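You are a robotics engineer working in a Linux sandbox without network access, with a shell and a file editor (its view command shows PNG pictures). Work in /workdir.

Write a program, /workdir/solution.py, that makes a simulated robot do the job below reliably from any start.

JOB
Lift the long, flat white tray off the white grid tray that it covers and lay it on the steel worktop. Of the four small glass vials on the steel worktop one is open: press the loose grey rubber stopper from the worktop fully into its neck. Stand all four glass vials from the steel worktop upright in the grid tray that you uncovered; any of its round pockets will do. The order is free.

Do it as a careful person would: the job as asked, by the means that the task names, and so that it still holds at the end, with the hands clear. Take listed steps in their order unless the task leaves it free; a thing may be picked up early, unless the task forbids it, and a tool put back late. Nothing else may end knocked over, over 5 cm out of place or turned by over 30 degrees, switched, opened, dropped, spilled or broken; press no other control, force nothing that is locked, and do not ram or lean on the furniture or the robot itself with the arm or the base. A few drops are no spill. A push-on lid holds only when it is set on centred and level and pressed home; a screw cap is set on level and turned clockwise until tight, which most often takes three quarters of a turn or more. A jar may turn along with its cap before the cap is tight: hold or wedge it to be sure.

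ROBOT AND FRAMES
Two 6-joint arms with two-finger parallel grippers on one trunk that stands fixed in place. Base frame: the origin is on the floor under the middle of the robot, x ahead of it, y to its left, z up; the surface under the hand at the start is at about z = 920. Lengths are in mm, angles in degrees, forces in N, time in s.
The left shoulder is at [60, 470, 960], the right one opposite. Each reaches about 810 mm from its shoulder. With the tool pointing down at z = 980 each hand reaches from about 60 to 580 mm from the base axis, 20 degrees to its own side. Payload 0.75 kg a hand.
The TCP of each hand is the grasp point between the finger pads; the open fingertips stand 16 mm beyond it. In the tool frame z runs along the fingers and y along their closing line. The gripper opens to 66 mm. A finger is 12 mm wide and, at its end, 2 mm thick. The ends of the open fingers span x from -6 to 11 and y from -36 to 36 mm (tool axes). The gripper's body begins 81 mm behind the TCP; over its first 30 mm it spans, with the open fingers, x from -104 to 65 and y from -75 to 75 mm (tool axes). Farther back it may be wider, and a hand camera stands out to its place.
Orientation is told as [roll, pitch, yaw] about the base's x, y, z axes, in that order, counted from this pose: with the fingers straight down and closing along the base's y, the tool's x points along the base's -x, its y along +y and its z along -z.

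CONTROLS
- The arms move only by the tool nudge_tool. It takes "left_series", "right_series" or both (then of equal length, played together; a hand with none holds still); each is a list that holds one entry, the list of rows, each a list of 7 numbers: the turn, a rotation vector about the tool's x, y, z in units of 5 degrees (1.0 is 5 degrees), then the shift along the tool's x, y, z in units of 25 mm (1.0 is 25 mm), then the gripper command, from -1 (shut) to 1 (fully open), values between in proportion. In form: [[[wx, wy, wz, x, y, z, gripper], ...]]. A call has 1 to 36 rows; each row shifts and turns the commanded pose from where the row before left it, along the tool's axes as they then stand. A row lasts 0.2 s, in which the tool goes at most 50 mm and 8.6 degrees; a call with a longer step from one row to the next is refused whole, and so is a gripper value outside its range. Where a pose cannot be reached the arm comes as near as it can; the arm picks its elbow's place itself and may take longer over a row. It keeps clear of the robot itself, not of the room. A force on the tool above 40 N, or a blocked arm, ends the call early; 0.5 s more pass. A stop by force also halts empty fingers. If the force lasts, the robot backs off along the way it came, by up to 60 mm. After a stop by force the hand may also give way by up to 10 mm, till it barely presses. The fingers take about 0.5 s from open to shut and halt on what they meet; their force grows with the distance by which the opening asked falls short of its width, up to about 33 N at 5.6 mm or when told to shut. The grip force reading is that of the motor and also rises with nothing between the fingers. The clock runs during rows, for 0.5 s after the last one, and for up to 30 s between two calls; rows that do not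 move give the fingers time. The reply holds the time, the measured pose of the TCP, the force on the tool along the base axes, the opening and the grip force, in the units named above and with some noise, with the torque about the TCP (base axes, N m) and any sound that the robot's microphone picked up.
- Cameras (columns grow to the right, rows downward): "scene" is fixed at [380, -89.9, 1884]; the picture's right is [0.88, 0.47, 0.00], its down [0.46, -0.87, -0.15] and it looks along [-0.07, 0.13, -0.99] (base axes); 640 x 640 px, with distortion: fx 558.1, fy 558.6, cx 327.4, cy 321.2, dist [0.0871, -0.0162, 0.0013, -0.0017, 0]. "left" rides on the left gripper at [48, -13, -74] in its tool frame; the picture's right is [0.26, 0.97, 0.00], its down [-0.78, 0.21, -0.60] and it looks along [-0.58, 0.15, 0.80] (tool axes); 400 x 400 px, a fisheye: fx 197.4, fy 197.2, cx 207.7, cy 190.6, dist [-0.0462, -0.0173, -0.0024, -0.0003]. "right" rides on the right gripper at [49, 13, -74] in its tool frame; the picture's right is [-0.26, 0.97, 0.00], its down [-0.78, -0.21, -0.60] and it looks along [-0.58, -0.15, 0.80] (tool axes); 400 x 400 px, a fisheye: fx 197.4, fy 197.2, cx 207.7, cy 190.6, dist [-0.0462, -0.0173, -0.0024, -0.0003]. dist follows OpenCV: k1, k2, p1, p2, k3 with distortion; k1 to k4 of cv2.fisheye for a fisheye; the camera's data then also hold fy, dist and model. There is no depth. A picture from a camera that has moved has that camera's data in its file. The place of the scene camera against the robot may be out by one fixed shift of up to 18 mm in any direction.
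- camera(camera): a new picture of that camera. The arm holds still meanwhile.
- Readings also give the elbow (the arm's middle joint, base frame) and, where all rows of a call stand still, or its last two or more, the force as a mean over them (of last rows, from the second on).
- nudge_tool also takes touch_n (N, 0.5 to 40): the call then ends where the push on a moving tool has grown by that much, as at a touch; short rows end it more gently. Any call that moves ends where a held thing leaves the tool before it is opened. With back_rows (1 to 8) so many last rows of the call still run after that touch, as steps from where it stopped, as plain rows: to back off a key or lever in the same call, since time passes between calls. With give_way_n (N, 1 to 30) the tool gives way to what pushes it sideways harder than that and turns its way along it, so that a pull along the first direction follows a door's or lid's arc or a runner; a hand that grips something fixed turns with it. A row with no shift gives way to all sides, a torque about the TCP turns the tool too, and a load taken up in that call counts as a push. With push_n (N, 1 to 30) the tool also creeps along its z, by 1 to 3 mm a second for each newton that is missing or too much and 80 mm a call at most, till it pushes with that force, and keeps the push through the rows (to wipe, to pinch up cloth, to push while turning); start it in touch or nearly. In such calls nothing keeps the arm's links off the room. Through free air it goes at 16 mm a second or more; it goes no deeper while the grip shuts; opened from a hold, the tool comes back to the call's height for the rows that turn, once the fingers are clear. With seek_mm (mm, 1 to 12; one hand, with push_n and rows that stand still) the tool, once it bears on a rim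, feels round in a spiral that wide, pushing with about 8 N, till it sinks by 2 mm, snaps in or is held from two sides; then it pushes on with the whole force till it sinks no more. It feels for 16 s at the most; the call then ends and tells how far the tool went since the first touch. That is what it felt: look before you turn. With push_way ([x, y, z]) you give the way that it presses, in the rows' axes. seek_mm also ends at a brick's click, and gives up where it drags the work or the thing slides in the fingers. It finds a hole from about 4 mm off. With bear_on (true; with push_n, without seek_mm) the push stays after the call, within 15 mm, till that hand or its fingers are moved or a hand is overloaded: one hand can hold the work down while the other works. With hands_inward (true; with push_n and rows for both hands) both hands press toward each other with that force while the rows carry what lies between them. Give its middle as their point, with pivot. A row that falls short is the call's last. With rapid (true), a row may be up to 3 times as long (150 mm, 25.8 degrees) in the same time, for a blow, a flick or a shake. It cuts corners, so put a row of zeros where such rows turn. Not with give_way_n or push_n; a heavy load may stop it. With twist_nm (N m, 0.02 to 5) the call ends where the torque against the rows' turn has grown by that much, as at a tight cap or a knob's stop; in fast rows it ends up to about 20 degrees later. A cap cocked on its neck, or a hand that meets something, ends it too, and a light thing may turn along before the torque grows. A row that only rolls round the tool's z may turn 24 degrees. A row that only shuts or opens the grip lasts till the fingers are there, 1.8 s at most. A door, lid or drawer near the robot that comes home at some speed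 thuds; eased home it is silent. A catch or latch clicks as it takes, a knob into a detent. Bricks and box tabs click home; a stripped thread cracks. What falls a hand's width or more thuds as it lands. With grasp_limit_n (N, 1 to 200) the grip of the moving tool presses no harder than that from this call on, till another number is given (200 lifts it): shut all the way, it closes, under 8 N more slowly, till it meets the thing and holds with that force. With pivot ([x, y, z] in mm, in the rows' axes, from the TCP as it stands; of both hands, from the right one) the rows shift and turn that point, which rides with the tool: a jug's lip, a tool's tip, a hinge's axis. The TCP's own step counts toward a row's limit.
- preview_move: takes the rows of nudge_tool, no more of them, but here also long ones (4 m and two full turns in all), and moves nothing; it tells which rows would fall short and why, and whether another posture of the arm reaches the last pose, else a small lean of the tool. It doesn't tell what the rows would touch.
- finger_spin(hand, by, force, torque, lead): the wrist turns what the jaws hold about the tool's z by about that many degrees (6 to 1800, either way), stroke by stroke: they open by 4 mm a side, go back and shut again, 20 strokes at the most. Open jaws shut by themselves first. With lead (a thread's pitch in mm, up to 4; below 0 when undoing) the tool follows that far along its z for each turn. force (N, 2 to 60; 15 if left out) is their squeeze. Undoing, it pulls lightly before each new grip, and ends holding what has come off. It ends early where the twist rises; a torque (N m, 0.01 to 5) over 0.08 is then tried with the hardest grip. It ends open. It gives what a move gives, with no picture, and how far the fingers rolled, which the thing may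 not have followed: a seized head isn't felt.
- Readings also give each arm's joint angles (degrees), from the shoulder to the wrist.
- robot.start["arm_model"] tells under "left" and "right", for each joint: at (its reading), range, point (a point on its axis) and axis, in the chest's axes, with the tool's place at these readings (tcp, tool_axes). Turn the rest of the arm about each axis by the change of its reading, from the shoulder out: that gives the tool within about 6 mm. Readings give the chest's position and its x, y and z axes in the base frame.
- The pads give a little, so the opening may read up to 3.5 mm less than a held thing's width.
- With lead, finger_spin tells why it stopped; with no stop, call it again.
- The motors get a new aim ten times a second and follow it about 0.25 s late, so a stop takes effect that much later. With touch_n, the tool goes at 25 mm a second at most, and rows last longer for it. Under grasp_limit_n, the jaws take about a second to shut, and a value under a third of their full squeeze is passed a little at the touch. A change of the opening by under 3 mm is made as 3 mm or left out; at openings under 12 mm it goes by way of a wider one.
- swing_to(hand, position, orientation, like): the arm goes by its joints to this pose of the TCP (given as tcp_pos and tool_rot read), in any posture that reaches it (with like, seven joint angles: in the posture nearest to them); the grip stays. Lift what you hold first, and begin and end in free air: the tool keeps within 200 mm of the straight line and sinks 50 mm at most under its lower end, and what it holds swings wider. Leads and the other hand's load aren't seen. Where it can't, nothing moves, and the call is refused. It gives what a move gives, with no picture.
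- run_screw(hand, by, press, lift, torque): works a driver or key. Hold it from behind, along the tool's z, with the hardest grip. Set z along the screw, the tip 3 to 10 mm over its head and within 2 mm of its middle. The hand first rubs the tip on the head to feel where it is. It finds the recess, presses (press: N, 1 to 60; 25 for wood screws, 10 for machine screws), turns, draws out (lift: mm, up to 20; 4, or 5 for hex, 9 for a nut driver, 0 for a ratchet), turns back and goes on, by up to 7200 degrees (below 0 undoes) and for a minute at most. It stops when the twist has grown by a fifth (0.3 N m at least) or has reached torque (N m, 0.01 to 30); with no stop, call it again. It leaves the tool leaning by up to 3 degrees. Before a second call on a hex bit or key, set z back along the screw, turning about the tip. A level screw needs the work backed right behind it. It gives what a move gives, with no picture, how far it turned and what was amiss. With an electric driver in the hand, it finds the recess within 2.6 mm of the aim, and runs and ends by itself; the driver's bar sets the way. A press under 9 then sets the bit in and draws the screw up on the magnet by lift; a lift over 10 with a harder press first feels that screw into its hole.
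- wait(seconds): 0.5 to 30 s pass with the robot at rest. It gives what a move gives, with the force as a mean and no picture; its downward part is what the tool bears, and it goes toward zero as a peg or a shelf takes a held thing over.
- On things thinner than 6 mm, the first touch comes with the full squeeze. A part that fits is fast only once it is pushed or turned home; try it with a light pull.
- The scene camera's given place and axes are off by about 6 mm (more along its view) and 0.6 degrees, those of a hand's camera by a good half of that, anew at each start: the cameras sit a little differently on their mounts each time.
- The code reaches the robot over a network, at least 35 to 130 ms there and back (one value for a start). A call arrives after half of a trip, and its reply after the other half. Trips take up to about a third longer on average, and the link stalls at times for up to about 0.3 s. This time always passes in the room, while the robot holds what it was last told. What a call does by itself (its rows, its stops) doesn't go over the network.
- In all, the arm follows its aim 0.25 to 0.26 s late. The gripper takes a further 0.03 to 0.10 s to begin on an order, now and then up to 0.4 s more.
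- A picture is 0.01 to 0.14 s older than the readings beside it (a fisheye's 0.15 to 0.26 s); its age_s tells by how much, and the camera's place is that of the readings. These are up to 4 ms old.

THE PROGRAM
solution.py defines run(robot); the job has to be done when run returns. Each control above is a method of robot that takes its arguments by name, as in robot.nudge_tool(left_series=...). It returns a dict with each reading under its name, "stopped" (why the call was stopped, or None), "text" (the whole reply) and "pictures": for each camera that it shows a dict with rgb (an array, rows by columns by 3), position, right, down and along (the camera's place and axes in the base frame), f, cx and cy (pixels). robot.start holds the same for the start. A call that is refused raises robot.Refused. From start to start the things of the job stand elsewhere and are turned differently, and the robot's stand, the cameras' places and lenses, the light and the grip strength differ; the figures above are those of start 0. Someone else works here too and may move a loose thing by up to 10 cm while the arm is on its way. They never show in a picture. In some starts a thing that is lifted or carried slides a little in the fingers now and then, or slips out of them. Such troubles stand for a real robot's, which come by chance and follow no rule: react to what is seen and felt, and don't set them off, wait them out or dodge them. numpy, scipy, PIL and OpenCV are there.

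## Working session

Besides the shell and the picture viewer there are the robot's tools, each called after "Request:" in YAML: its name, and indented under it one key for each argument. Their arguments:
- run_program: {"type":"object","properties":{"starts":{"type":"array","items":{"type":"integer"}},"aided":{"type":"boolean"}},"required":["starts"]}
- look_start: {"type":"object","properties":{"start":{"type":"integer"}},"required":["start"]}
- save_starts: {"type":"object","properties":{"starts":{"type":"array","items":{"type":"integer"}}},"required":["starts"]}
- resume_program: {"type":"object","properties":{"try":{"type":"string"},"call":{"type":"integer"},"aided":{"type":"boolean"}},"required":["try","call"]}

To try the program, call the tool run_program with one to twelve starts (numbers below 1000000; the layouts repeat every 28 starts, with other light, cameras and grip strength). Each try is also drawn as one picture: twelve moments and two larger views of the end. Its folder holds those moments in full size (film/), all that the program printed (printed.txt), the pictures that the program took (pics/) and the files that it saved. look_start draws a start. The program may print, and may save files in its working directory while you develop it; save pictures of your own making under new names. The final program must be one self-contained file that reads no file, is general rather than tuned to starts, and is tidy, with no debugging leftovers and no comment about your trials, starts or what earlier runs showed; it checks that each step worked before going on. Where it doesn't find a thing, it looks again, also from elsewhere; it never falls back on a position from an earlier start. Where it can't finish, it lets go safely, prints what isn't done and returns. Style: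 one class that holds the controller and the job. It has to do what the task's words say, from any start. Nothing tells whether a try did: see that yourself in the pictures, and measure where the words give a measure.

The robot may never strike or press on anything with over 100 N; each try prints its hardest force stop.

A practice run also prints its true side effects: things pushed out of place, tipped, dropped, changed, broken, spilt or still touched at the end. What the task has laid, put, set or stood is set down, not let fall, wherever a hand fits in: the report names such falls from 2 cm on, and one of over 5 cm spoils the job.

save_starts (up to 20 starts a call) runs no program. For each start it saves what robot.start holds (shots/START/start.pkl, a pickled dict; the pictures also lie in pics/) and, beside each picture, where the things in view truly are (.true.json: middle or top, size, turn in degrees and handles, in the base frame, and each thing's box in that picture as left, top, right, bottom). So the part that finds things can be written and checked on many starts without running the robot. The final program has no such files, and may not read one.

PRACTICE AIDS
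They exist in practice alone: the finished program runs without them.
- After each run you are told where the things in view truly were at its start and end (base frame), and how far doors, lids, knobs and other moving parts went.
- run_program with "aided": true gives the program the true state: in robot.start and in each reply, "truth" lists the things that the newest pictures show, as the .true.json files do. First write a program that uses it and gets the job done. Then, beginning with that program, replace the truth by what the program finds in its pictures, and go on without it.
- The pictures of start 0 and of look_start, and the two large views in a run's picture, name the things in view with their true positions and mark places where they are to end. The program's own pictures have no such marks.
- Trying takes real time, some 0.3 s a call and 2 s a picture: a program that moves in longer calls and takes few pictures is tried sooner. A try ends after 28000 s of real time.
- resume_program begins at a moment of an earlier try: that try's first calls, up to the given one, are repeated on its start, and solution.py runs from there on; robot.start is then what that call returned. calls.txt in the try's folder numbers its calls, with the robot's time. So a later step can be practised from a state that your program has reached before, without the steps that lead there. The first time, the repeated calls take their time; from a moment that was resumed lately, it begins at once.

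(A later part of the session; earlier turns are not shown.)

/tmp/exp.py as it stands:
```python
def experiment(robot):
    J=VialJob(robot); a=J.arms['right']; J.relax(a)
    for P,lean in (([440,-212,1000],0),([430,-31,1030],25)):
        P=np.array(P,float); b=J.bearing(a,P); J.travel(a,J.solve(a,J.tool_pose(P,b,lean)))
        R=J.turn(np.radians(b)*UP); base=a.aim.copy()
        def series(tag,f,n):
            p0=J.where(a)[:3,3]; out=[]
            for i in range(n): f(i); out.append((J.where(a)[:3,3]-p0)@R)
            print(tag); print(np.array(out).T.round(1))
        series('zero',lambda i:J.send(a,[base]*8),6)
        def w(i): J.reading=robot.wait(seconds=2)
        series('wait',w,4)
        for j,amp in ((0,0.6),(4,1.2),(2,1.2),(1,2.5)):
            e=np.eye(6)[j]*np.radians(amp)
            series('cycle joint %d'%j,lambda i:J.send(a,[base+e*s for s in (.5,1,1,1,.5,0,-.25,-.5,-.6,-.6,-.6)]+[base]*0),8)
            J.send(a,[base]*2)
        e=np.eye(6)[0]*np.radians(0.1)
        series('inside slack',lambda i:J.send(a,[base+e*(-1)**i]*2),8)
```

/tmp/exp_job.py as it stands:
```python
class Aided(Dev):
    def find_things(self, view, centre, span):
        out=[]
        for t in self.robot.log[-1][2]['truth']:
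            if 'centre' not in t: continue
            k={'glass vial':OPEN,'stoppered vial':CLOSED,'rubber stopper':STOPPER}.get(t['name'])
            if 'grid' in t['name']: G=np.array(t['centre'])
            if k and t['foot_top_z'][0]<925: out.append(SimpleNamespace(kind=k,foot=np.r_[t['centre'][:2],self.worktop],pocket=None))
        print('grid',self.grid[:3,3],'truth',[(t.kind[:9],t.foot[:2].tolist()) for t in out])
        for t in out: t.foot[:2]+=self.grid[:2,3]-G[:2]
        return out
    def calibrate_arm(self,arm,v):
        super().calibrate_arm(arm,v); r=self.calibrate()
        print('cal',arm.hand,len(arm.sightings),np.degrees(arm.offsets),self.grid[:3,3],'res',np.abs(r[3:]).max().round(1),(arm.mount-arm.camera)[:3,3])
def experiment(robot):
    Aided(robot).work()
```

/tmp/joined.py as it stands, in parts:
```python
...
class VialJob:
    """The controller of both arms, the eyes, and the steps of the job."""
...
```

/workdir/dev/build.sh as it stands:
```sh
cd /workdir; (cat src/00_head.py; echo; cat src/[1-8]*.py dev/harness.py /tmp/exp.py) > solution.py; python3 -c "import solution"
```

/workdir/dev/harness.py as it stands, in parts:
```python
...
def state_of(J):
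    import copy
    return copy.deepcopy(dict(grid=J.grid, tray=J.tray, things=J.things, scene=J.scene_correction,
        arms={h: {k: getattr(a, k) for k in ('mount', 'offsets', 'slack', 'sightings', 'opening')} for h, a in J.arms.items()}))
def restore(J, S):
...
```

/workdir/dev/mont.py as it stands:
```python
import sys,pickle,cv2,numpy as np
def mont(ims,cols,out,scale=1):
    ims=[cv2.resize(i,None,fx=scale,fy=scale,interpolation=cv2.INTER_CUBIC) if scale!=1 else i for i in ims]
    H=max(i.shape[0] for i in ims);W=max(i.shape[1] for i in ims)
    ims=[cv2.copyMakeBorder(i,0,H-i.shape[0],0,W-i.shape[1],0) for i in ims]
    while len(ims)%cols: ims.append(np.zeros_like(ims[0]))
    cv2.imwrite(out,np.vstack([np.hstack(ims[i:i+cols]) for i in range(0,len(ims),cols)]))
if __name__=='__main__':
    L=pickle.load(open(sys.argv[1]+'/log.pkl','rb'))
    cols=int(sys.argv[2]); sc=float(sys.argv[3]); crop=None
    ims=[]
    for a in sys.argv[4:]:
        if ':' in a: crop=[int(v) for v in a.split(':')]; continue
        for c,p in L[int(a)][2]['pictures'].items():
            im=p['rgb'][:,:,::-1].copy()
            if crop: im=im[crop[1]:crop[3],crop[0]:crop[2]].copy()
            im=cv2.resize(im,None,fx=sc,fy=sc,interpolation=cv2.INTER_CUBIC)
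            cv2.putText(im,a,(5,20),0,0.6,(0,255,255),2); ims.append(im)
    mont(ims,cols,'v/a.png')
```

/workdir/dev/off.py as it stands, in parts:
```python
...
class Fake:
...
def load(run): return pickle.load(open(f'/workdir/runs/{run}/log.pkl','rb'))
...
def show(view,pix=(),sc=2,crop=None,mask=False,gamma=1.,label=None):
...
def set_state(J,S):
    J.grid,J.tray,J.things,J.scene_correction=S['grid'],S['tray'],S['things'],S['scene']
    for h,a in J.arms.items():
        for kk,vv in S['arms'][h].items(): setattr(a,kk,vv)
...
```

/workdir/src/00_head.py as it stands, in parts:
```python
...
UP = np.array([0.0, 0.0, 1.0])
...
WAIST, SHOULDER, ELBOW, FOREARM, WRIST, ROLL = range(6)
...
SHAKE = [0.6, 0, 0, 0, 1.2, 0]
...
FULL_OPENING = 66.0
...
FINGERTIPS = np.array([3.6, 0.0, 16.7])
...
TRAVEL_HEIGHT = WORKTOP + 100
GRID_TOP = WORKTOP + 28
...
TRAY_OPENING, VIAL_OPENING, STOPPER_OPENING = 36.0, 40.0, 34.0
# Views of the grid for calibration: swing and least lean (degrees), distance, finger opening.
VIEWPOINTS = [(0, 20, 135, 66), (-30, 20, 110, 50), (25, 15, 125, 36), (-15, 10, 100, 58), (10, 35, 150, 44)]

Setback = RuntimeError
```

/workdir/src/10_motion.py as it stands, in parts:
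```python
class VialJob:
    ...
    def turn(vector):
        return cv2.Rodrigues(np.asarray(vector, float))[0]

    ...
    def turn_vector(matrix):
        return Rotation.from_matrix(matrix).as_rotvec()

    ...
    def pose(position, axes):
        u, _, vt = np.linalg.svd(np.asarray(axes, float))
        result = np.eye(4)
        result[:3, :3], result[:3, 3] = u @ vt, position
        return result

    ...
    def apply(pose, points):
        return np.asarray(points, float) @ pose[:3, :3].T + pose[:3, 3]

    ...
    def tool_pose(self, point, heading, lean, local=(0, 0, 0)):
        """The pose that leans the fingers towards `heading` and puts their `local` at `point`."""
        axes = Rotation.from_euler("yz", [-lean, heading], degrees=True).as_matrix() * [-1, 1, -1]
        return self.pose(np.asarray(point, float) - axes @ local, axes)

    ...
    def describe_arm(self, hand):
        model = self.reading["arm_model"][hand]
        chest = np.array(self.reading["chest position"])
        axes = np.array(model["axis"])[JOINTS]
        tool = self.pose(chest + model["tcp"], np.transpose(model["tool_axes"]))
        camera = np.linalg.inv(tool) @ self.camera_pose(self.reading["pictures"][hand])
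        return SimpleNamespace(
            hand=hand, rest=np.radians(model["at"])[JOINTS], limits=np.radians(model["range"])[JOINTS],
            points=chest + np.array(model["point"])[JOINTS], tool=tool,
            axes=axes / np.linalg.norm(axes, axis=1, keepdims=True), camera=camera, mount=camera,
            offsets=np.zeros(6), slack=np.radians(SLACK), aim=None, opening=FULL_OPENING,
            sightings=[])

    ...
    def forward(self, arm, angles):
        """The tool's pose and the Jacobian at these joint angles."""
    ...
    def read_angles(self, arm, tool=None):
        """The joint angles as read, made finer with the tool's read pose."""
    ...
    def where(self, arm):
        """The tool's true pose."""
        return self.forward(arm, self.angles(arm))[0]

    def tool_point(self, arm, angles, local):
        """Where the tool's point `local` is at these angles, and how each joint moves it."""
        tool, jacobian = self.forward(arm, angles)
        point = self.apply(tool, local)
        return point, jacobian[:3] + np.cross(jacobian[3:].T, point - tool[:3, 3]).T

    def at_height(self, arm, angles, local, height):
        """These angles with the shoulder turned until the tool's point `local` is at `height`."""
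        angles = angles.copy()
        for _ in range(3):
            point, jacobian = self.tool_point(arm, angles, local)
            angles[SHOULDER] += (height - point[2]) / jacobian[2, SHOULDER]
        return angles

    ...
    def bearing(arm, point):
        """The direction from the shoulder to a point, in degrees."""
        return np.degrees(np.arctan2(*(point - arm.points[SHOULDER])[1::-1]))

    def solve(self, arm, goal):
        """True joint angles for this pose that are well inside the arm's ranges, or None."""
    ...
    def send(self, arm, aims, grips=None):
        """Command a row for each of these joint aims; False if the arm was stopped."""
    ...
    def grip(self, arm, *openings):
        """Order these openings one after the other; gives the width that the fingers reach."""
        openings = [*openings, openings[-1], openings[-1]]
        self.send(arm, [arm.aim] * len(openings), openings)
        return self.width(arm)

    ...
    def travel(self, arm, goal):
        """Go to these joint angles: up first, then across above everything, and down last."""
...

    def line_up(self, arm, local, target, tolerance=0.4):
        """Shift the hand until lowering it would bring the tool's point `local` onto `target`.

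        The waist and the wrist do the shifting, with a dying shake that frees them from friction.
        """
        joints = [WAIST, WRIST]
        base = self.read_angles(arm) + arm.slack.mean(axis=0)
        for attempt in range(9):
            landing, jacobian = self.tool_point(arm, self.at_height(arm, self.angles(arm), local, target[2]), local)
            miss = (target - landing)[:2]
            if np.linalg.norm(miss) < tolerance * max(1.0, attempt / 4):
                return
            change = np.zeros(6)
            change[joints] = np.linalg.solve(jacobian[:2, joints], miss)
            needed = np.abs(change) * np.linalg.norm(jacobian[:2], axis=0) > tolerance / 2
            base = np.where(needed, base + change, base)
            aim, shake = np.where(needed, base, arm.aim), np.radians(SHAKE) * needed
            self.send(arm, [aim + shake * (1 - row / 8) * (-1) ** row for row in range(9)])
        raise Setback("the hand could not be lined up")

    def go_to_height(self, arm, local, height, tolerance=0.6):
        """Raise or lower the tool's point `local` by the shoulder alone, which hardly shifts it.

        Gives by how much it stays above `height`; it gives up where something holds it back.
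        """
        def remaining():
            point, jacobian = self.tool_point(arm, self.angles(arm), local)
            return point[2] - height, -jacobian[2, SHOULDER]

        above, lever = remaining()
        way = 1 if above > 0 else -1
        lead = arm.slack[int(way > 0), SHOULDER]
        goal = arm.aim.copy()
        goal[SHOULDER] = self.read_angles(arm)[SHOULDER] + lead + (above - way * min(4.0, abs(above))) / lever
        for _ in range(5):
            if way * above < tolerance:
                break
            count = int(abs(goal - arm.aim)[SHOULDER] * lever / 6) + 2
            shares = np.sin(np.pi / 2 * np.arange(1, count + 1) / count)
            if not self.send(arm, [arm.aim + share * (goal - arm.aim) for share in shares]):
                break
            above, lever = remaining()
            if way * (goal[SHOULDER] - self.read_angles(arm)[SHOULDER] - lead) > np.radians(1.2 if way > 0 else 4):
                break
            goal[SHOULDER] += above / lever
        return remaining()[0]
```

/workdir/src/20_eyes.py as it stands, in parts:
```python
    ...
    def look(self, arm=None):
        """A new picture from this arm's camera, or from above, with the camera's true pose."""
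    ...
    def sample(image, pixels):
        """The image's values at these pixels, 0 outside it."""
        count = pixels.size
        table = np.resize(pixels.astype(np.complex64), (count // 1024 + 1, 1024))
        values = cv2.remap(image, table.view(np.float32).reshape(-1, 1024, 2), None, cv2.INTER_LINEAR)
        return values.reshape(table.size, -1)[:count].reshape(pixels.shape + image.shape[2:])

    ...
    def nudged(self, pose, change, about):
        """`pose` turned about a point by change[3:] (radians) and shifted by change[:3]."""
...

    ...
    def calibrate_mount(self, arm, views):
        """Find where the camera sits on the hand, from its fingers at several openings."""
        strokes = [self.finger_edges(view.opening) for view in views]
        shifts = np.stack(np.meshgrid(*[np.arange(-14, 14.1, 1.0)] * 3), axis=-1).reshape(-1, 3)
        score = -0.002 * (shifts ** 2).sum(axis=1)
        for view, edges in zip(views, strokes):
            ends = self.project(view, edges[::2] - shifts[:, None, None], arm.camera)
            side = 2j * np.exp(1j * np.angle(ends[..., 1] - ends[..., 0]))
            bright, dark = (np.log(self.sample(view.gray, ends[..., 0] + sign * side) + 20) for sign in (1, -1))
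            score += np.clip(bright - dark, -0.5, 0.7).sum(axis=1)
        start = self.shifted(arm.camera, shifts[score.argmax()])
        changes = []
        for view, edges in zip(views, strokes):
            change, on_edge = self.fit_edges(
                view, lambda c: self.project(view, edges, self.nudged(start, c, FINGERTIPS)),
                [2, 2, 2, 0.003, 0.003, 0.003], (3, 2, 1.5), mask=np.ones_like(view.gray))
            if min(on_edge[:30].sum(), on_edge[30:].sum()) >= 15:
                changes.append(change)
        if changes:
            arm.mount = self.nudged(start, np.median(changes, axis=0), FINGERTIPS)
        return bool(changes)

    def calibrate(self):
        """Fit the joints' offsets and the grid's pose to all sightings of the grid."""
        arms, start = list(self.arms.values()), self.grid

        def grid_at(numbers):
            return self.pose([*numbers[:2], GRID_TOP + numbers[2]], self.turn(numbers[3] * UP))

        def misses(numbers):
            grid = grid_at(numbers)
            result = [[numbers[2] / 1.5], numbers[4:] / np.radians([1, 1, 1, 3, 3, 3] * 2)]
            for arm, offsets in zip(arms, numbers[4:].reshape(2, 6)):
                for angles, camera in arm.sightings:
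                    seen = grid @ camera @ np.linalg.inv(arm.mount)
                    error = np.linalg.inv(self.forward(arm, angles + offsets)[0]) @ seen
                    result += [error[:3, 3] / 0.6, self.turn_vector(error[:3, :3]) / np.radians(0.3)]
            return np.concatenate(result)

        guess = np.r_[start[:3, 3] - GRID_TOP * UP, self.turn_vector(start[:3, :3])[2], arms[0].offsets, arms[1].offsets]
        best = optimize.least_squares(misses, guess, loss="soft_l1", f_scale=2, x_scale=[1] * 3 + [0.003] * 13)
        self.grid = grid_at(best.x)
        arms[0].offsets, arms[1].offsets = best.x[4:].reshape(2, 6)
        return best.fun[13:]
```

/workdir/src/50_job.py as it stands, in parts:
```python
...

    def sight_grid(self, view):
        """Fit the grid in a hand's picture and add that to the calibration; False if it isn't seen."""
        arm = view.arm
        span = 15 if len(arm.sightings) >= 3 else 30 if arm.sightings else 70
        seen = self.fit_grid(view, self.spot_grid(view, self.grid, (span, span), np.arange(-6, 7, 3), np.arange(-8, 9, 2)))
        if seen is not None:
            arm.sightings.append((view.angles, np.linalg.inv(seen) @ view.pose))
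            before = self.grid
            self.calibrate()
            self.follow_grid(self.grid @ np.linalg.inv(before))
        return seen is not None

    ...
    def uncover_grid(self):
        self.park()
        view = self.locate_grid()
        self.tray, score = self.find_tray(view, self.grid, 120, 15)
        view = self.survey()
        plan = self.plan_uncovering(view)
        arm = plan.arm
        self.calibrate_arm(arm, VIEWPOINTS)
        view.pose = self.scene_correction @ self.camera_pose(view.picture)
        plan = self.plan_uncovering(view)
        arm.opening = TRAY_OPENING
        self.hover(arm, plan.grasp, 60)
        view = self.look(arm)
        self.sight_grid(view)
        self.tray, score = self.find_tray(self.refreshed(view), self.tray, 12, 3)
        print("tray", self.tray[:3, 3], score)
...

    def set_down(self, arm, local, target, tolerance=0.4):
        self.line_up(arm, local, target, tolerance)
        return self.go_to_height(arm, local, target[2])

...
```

```bash
cd /workdir && cp /tmp/exp_job.py /tmp/exp.py && python3 - <<'E'
p='/workdir/src/10_motion.py'; s=open(p).read()
i=s.index('    def line_up('); j=s.index('    def go_to_height(')
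s=s[:i]+'''    def line_up(self, arm, local, target, tolerance=0.5):
        """Shift the hand until lowering it would bring the tool's point `local` onto `target`.

        The waist and the wrist do the shifting, with a dying shake that frees them from friction.
        Each try ends a little off at random, so later tries correct less and ask for less.
        """
        joints, tries = [WAIST, WRIST], np.zeros(6)
        base = self.read_angles(arm) + arm.slack.mean(axis=0)
        for attempt in range(12):
            landing, jacobian = self.tool_point(arm, self.at_height(arm, self.angles(arm), local, target[2]), local)
            miss, allowed = (target - landing)[:2], tolerance + 0.08 * attempt
            if np.linalg.norm(miss) < allowed:
                return
            change = np.zeros(6)
            change[joints] = np.linalg.solve(jacobian[:2, joints], miss)
            needed = np.abs(change) * np.linalg.norm(jacobian[:2], axis=0) > 0.7 * allowed
            if not needed.any():
                return
            tries += needed
            base = base + needed * change * np.where(tries > 1, 0.5, 1.0)
            aim, shake = np.where(needed, base, arm.aim), np.radians(SHAKE) * needed
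            self.send(arm, [aim + shake * (1 - row / 8) * (-1) ** row for row in range(9)])
        raise Setback("the hand could not be lined up")

'''+s[j:]
open(p,'w').write(s)

p='/workdir/src/20_eyes.py'; s=open(p).read()
i=s.index('    def calibrate(self):')
s=s[:i]+'''    def calibrate(self):
        """Fit the grid's pose, the joints' offsets and the cameras' mounts to all sightings."""
        arms = list(self.arms.values())
        spread = np.r_[np.radians([0.8, 0.5, 0.5, 3, 3, 3]), 0.3, 0.3, 0.3, np.radians([0.35] * 3)]

        def misses(numbers):
            self.grid = self.pose([*numbers[:2], GRID_TOP + numbers[2]], self.turn(numbers[3] * UP))
            result = [[numbers[2] / 1.5], numbers[4:]]
            for arm, errors in zip(arms, numbers[4:].reshape(2, 12) * spread):
                arm.offsets, arm.mount = errors[:6], self.nudged(arm.mount_by_fingers, errors[6:], FINGERTIPS)
                for angles, camera in arm.sightings:
                    tool = self.forward(arm, angles + arm.offsets)[0]
                    error = np.linalg.inv(tool) @ self.grid @ camera @ np.linalg.inv(arm.mount)
                    result += [(self.apply(error, [0, 0, 80]) - [0, 0, 80]) / 0.5,
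                               self.turn_vector(error[:3, :3]) / np.radians(0.25)]
            return np.concatenate(result)

        guess = np.r_[self.grid[:2, 3], 0, self.turn_vector(self.grid[:3, :3])[2], np.zeros(24)]
        best = optimize.least_squares(misses, guess, loss="soft_l1", f_scale=2, ftol=1e-4,
                                      x_scale=[1, 1, 1, 0.003] + [1] * 24)
        return misses(best.x)[25:]
'''
s=s.replace("arm.mount = self.nudged(start, np.median","arm.mount = arm.mount_by_fingers = self.nudged(start, np.median")
s=s.replace('''            bright, dark = (np.log(self.sample(view.gray, ends[..., 0] + sign * side) + 20) for sign in (1, -1))
            score += np.clip(bright - dark, -0.5, 0.7).sum(axis=1)
''','''            bright, dark = (self.sample(view.gray, ends[..., 0] + sign * side) for sign in (1, -1))
            score += np.clip((bright - dark) / 60, -0.5, 1).sum(axis=1)
''')
open(p,'w').write(s)
p='/workdir/src/10_motion.py'; s=open(p).read()
s=s.replace("camera=camera, mount=camera,\n","camera=camera, mount=camera,\n            mount_by_fingers=camera,")
s=s.replace("mount_by_fingers=camera,            offsets","mount_by_fingers=camera, offsets")
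open(p,'w').write(s)

p='/workdir/src/50_job.py'; s=open(p).read()
i=s.index('    def calibrate_arm('); j=s.index('    def sight_grid(')
s=s[:i]+'''    def calibrate_camera(self, arm):
        """Look at the fingers against the bright worktop, at a few openings."""
        towards = self.grid[:3, 3] - arm.points[SHOULDER]
        spot = arm.points[SHOULDER] + towards * min(0.7, 460 / np.linalg.norm(towards))
        spot[2] = TRAVEL_HEIGHT + 30
        self.travel(arm, self.solve(arm, self.tool_pose(spot, self.bearing(arm, spot), 0, FINGERTIPS)))
        views = []
        for opening in (66, 50, 36):
            self.grip(arm, opening)
            views.append(self.look(arm))
        if not self.calibrate_mount(arm, views):
            raise Setback(f"the {arm.hand} camera did not find its fingers")

    def calibrate_arm(self, arm):
        """Look at the grid from several sides, and fit the arm and its camera to what is seen."""
        if arm.mount_by_fingers is arm.camera:
            self.calibrate_camera(arm)
        arm.opening = FULL_OPENING
        for swing, lean, distance in VIEWPOINTS:
            centre = self.grid[:3, 3]
            poses = (self.tool_pose(centre, self.bearing(arm, centre) + swing, more, (15, 0, distance))
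                     for more in range(lean, 56, 5))
            angles = next((angles for angles in (self.solve(arm, pose) for pose in poses) if angles is not None), None)
            if angles is not None:
                self.travel(arm, angles)
                self.sight_grid(self.look(arm))
        if len(arm.sightings) < 3:
            raise Setback(f"the {arm.hand} camera did not find the grid tray")

'''+s[j:]
s=s.replace("self.calibrate_arm(arm, VIEWPOINTS)","self.calibrate_arm(arm)").replace("tolerance=0.4):\n        self.line_up","tolerance=0.5):\n        self.line_up")
open(p,'w').write(s)
p='/workdir/src/00_head.py'; s=open(p).read()
s=s.replace('[(0, 20, 135, 66), (-30, 20, 110, 50), (25, 15, 125, 36), (-15, 10, 100, 58), (10, 35, 150, 44)]','[(0, 20, 135), (-30, 20, 110), (25, 15, 125), (-15, 10, 100), (10, 35, 120)]').replace("(degrees), distance, finger opening.","(degrees), and distance.")
open(p,'w').write(s)
p='/tmp/exp.py'; s=open(p).read()
s=s.replace("def calibrate_arm(self,arm,v):","def calibrate_arm(self,arm):").replace("calibrate_arm(arm,v)","calibrate_arm(arm)").replace("r[3:]","r")
open(p,'w').write(s)
p='/workdir/dev/harness.py'; s=open(p).read()
s=s.replace("('mount', ","('mount', 'mount_by_fingers', ")
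open(p,'w').write(s)
E
sh dev/build.sh
```

```text
(no output)
```

Request:
run_program:
  starts: [3]
  aided: true

```text
start 3: the program crashed; ended at 171 s after 78 calls; force stops 0; side effects: none; picture: runs/013_start3/film.png
truly, at the start (base frame, mm): flat white tray middle [430.0, 50.0, 957.0], turned -90.0 degrees; steel worktop top [426.0, 197.0, 920.0], turned -90.0 degrees; glass vial middle [440.0, -212.0, 944.0], turned 170.0 degrees; side grid tray middle [430.0, 50.0, 934.0], turned -90.0 degrees; stoppered vial middle [530.0, 250.0, 944.0], turned -90.0 degrees; stoppered vial middle [520.0, -150.0, 944.0], turned -90.0 degrees; stoppered vial middle [360.0, -250.0, 944.0], turned -90.0 degrees; rubber stopper middle [360.0, -250.0, 966.0], turned -90.0 degrees; rubber stopper middle [330.0, -150.0, 925.0], turned -90.0 degrees; rubber stopper middle [520.0, -150.0, 966.0], turned -90.0 degrees; rubber stopper middle [530.0, 250.0, 966.0], turned -90.0 degrees
truly, at the end (base frame, mm): flat white tray middle [358.0, 460.0, 929.0], turned -90.0 degrees; steel worktop top [426.0, 197.0, 920.0], turned -90.0 degrees; glass vial middle [420.0, -301.0, 944.0], turned 171.0 degrees; side grid tray middle [430.0, 50.0, 934.0], turned -90.0 degrees; stoppered vial middle [530.0, 250.0, 944.0], turned -90.0 degrees; stoppered vial middle [520.0, -150.0, 944.0], turned -90.0 degrees; stoppered vial middle [360.0, -250.0, 944.0], turned -90.0 degrees; rubber stopper middle [360.0, -250.0, 966.0], turned -90.0 degrees; rubber stopper middle [520.0, -150.0, 966.0], turned -90.0 degrees; rubber stopper middle [330.0, -150.0, 925.0], turned -90.0 degrees; central grid tray middle [766.0, -126.0, 934.0], turned -90.0 degrees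; steel dish middle [330.0, -610.0, 929.0], turned -90.0 degrees; rubber stopper middle [530.0, 250.0, 966.0], turned -90.0 degrees
truly, parts that move: lane stop peg slides from 0 (shut) to 25 (open) mm: 0 at the start, 0 to 0 on the way, 0 at the end
grid [ 441.72   62.03  948.  ] truth [('open vial', [440.0, -212.0]), ('stoppered', [530.0, 250.0]), ('stoppered', [520.0, -150.0]), ('stoppered', [360.0, -250.0]), ('stopper', [330.0, -150.0])]
cal left 4 [-0.    0.18 -0.33  2.85  2.    1.71] [ 418.58   42.38  948.01] res 2.1 [ 0.87 -2.4   1.71]
tray [ 419.9    52.25  947.59] 0.522860589807583
width 10.8
width 10.8
above 0.011024650653780554 10.2
cal left 10 [-0.    0.19 -0.18  2.7   1.78  1.66] [ 419.72   42.43  947.16] res 3.8 [ 0.73 -2.14  1.6 ]
cal right 5 [-0.78 -0.17  0.01  2.61 -0.68  1.56] [ 431.16   52.95  947.65] res 4.0 [-1.65  0.72  0.93]
grid [ 431.16   52.95  947.65] truth [('open vial', [440.0, -212.0]), ('stoppered', [530.0, 250.0]), ('stoppered', [520.0, -150.0]), ('stoppered', [360.0, -250.0]), ('stopper', [330.0, -150.0])]
measured open vial [ 440.56 -210.1   919.65] 0.5785402772960225
measured open vial [ 436.21 -214.45  919.65] 0.012847324324523764
Traceback (most recent call last):
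  File "solution.py", line 993, in run
    try: experiment(r)
         ~~~~~~~~~~^^^
  File "solution.py", line 1010, in experiment
    Aided(robot).work()
    ~~~~~~~~~~~~~~~~~^^
  File "solution.py", line 962, in work
    self.stow(vial, self.plan_stowing(vial))
    ~~~~~~~~~^^^^^^^^^^^^^^^^^^^^^^^^^^^^^^^
  File "solution.py", line 927, in stow
    self.take(arm, vial, plan.grasp)
    ~~~~~~~~~^^^^^^^^^^^^^^^^^^^^^^^
  File "solution.py", line 920, in take
    raise Setback(f"the {thing.kind} is not where it was")
RuntimeError: the open vial is not where it was
```

```bash
cd /workdir && cat > /tmp/a.py <<'E'
exec(open('/workdir/dev/off.py').read())
L=load('013_start3'); J=VialJob(Fake(L[0][2]))
S=[o['state'] for n,k,o in L if 'state' in o][-1]; set_state(J,S)
t=time.time(); r=J.calibrate(); print(time.time()-t); r=r.reshape(-1,6)*[.5,.5,.5,.25,.25,.25]
Q=np.degrees([q for a in J.arms.values() for q,c in a.sightings]); print(np.c_[r,Q.round(0)])
for i,J,v,o in views('013_start3',['calibrate_camera']):
    a=v.arm; a.mount=a.mount_by_fingers=a.camera; ok=J.calibrate_mount(a,[v]); print(a.hand,v.opening,ok,(a.mount-a.camera)[:3,3],J.apply(np.linalg.inv(a.mount),FINGERTIPS))
ims=[]
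for i,J,v,o in views('013_start3',['uncover_grid']):
    ims.append(show(v,[],1.2,label=i))
mont(ims,3,'/workdir/v/a.png')
E
python3 /tmp/a.py
```

```text
1.1865239143371582
[[ -0.87   0.48  -0.76   0.08   0.13   0.03  47.    21.    61.    -0.    79.     0.  ]
 [  0.4    0.15   0.42   0.14  -0.05   0.04  44.    25.    58.     9.    79.   -37.  ]
 [  0.61   0.57   0.27  -0.09   0.4   -0.02  53.    31.    44.   -10.    91.    25.  ]
 [ -0.93   0.1    0.83  -0.06  -0.21   0.    48.    30.    51.     2.    83.   -18.  ]
 [  0.21  -0.71  -0.93   0.01  -0.08   0.01  56.    29.    54.    -7.    86.   -37.  ]
 [  0.05  -0.21  -1.32   0.02   0.11  -0.01  50.    21.    60.    -3.    77.    -2.  ]
 [  0.19  -0.41   0.27   0.02   0.02  -0.    44.    26.    57.     9.    79.   -37.  ]
 [  0.05   0.13  -0.25  -0.07   0.09  -0.02  53.    32.    43.   -10.    90.    25.  ]
 [ -1.13   0.61   1.98  -0.12  -0.3   -0.07  48.    30.    51.     2.    84.   -18.  ]
 [  0.21  -0.22  -0.29   0.15   0.03   0.03  54.     6.    90.   -13.    48.    17.  ]
 [  0.02  -0.71  -0.04  -0.11   0.03   0.01  55.    31.    45.     0.    79.     0.  ]
 [ -0.04   0.18  -0.95   0.07   0.06   0.01  64.    39.    42.   -21.    78.    37.  ]
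 [  0.18   0.09   0.35  -0.08  -0.22  -0.01  48.    34.    45.    13.    76.   -34.  ]
 [  0.34   0.15   0.09  -0.04   0.03  -0.01  59.    33.    51.   -13.    69.    19.  ]
 [ -0.2   -0.16   0.19  -0.1   -0.17   0.02  52.    23.    66.     7.    58.   -18.  ]]
left 66.0 True [ 0.86 -1.91  1.62] [  2.55 -15.08  99.65]
left 50.1 True [ 0.92 -1.9   1.24] [  2.51 -15.17 100.01]
left 36.0 True [ 1.01 -1.91  1.04] [  2.49 -15.28 100.2 ]
right 66.0 True [-2.32  1.28  0.76] [ -2.62 -16.6   98.62]
right 50.1 True [-2.2   1.36  0.23] [ -2.59 -16.78  99.13]
right 36.0 True [-2.53  1.16  1.71] [ -2.39 -16.24  97.72]
```

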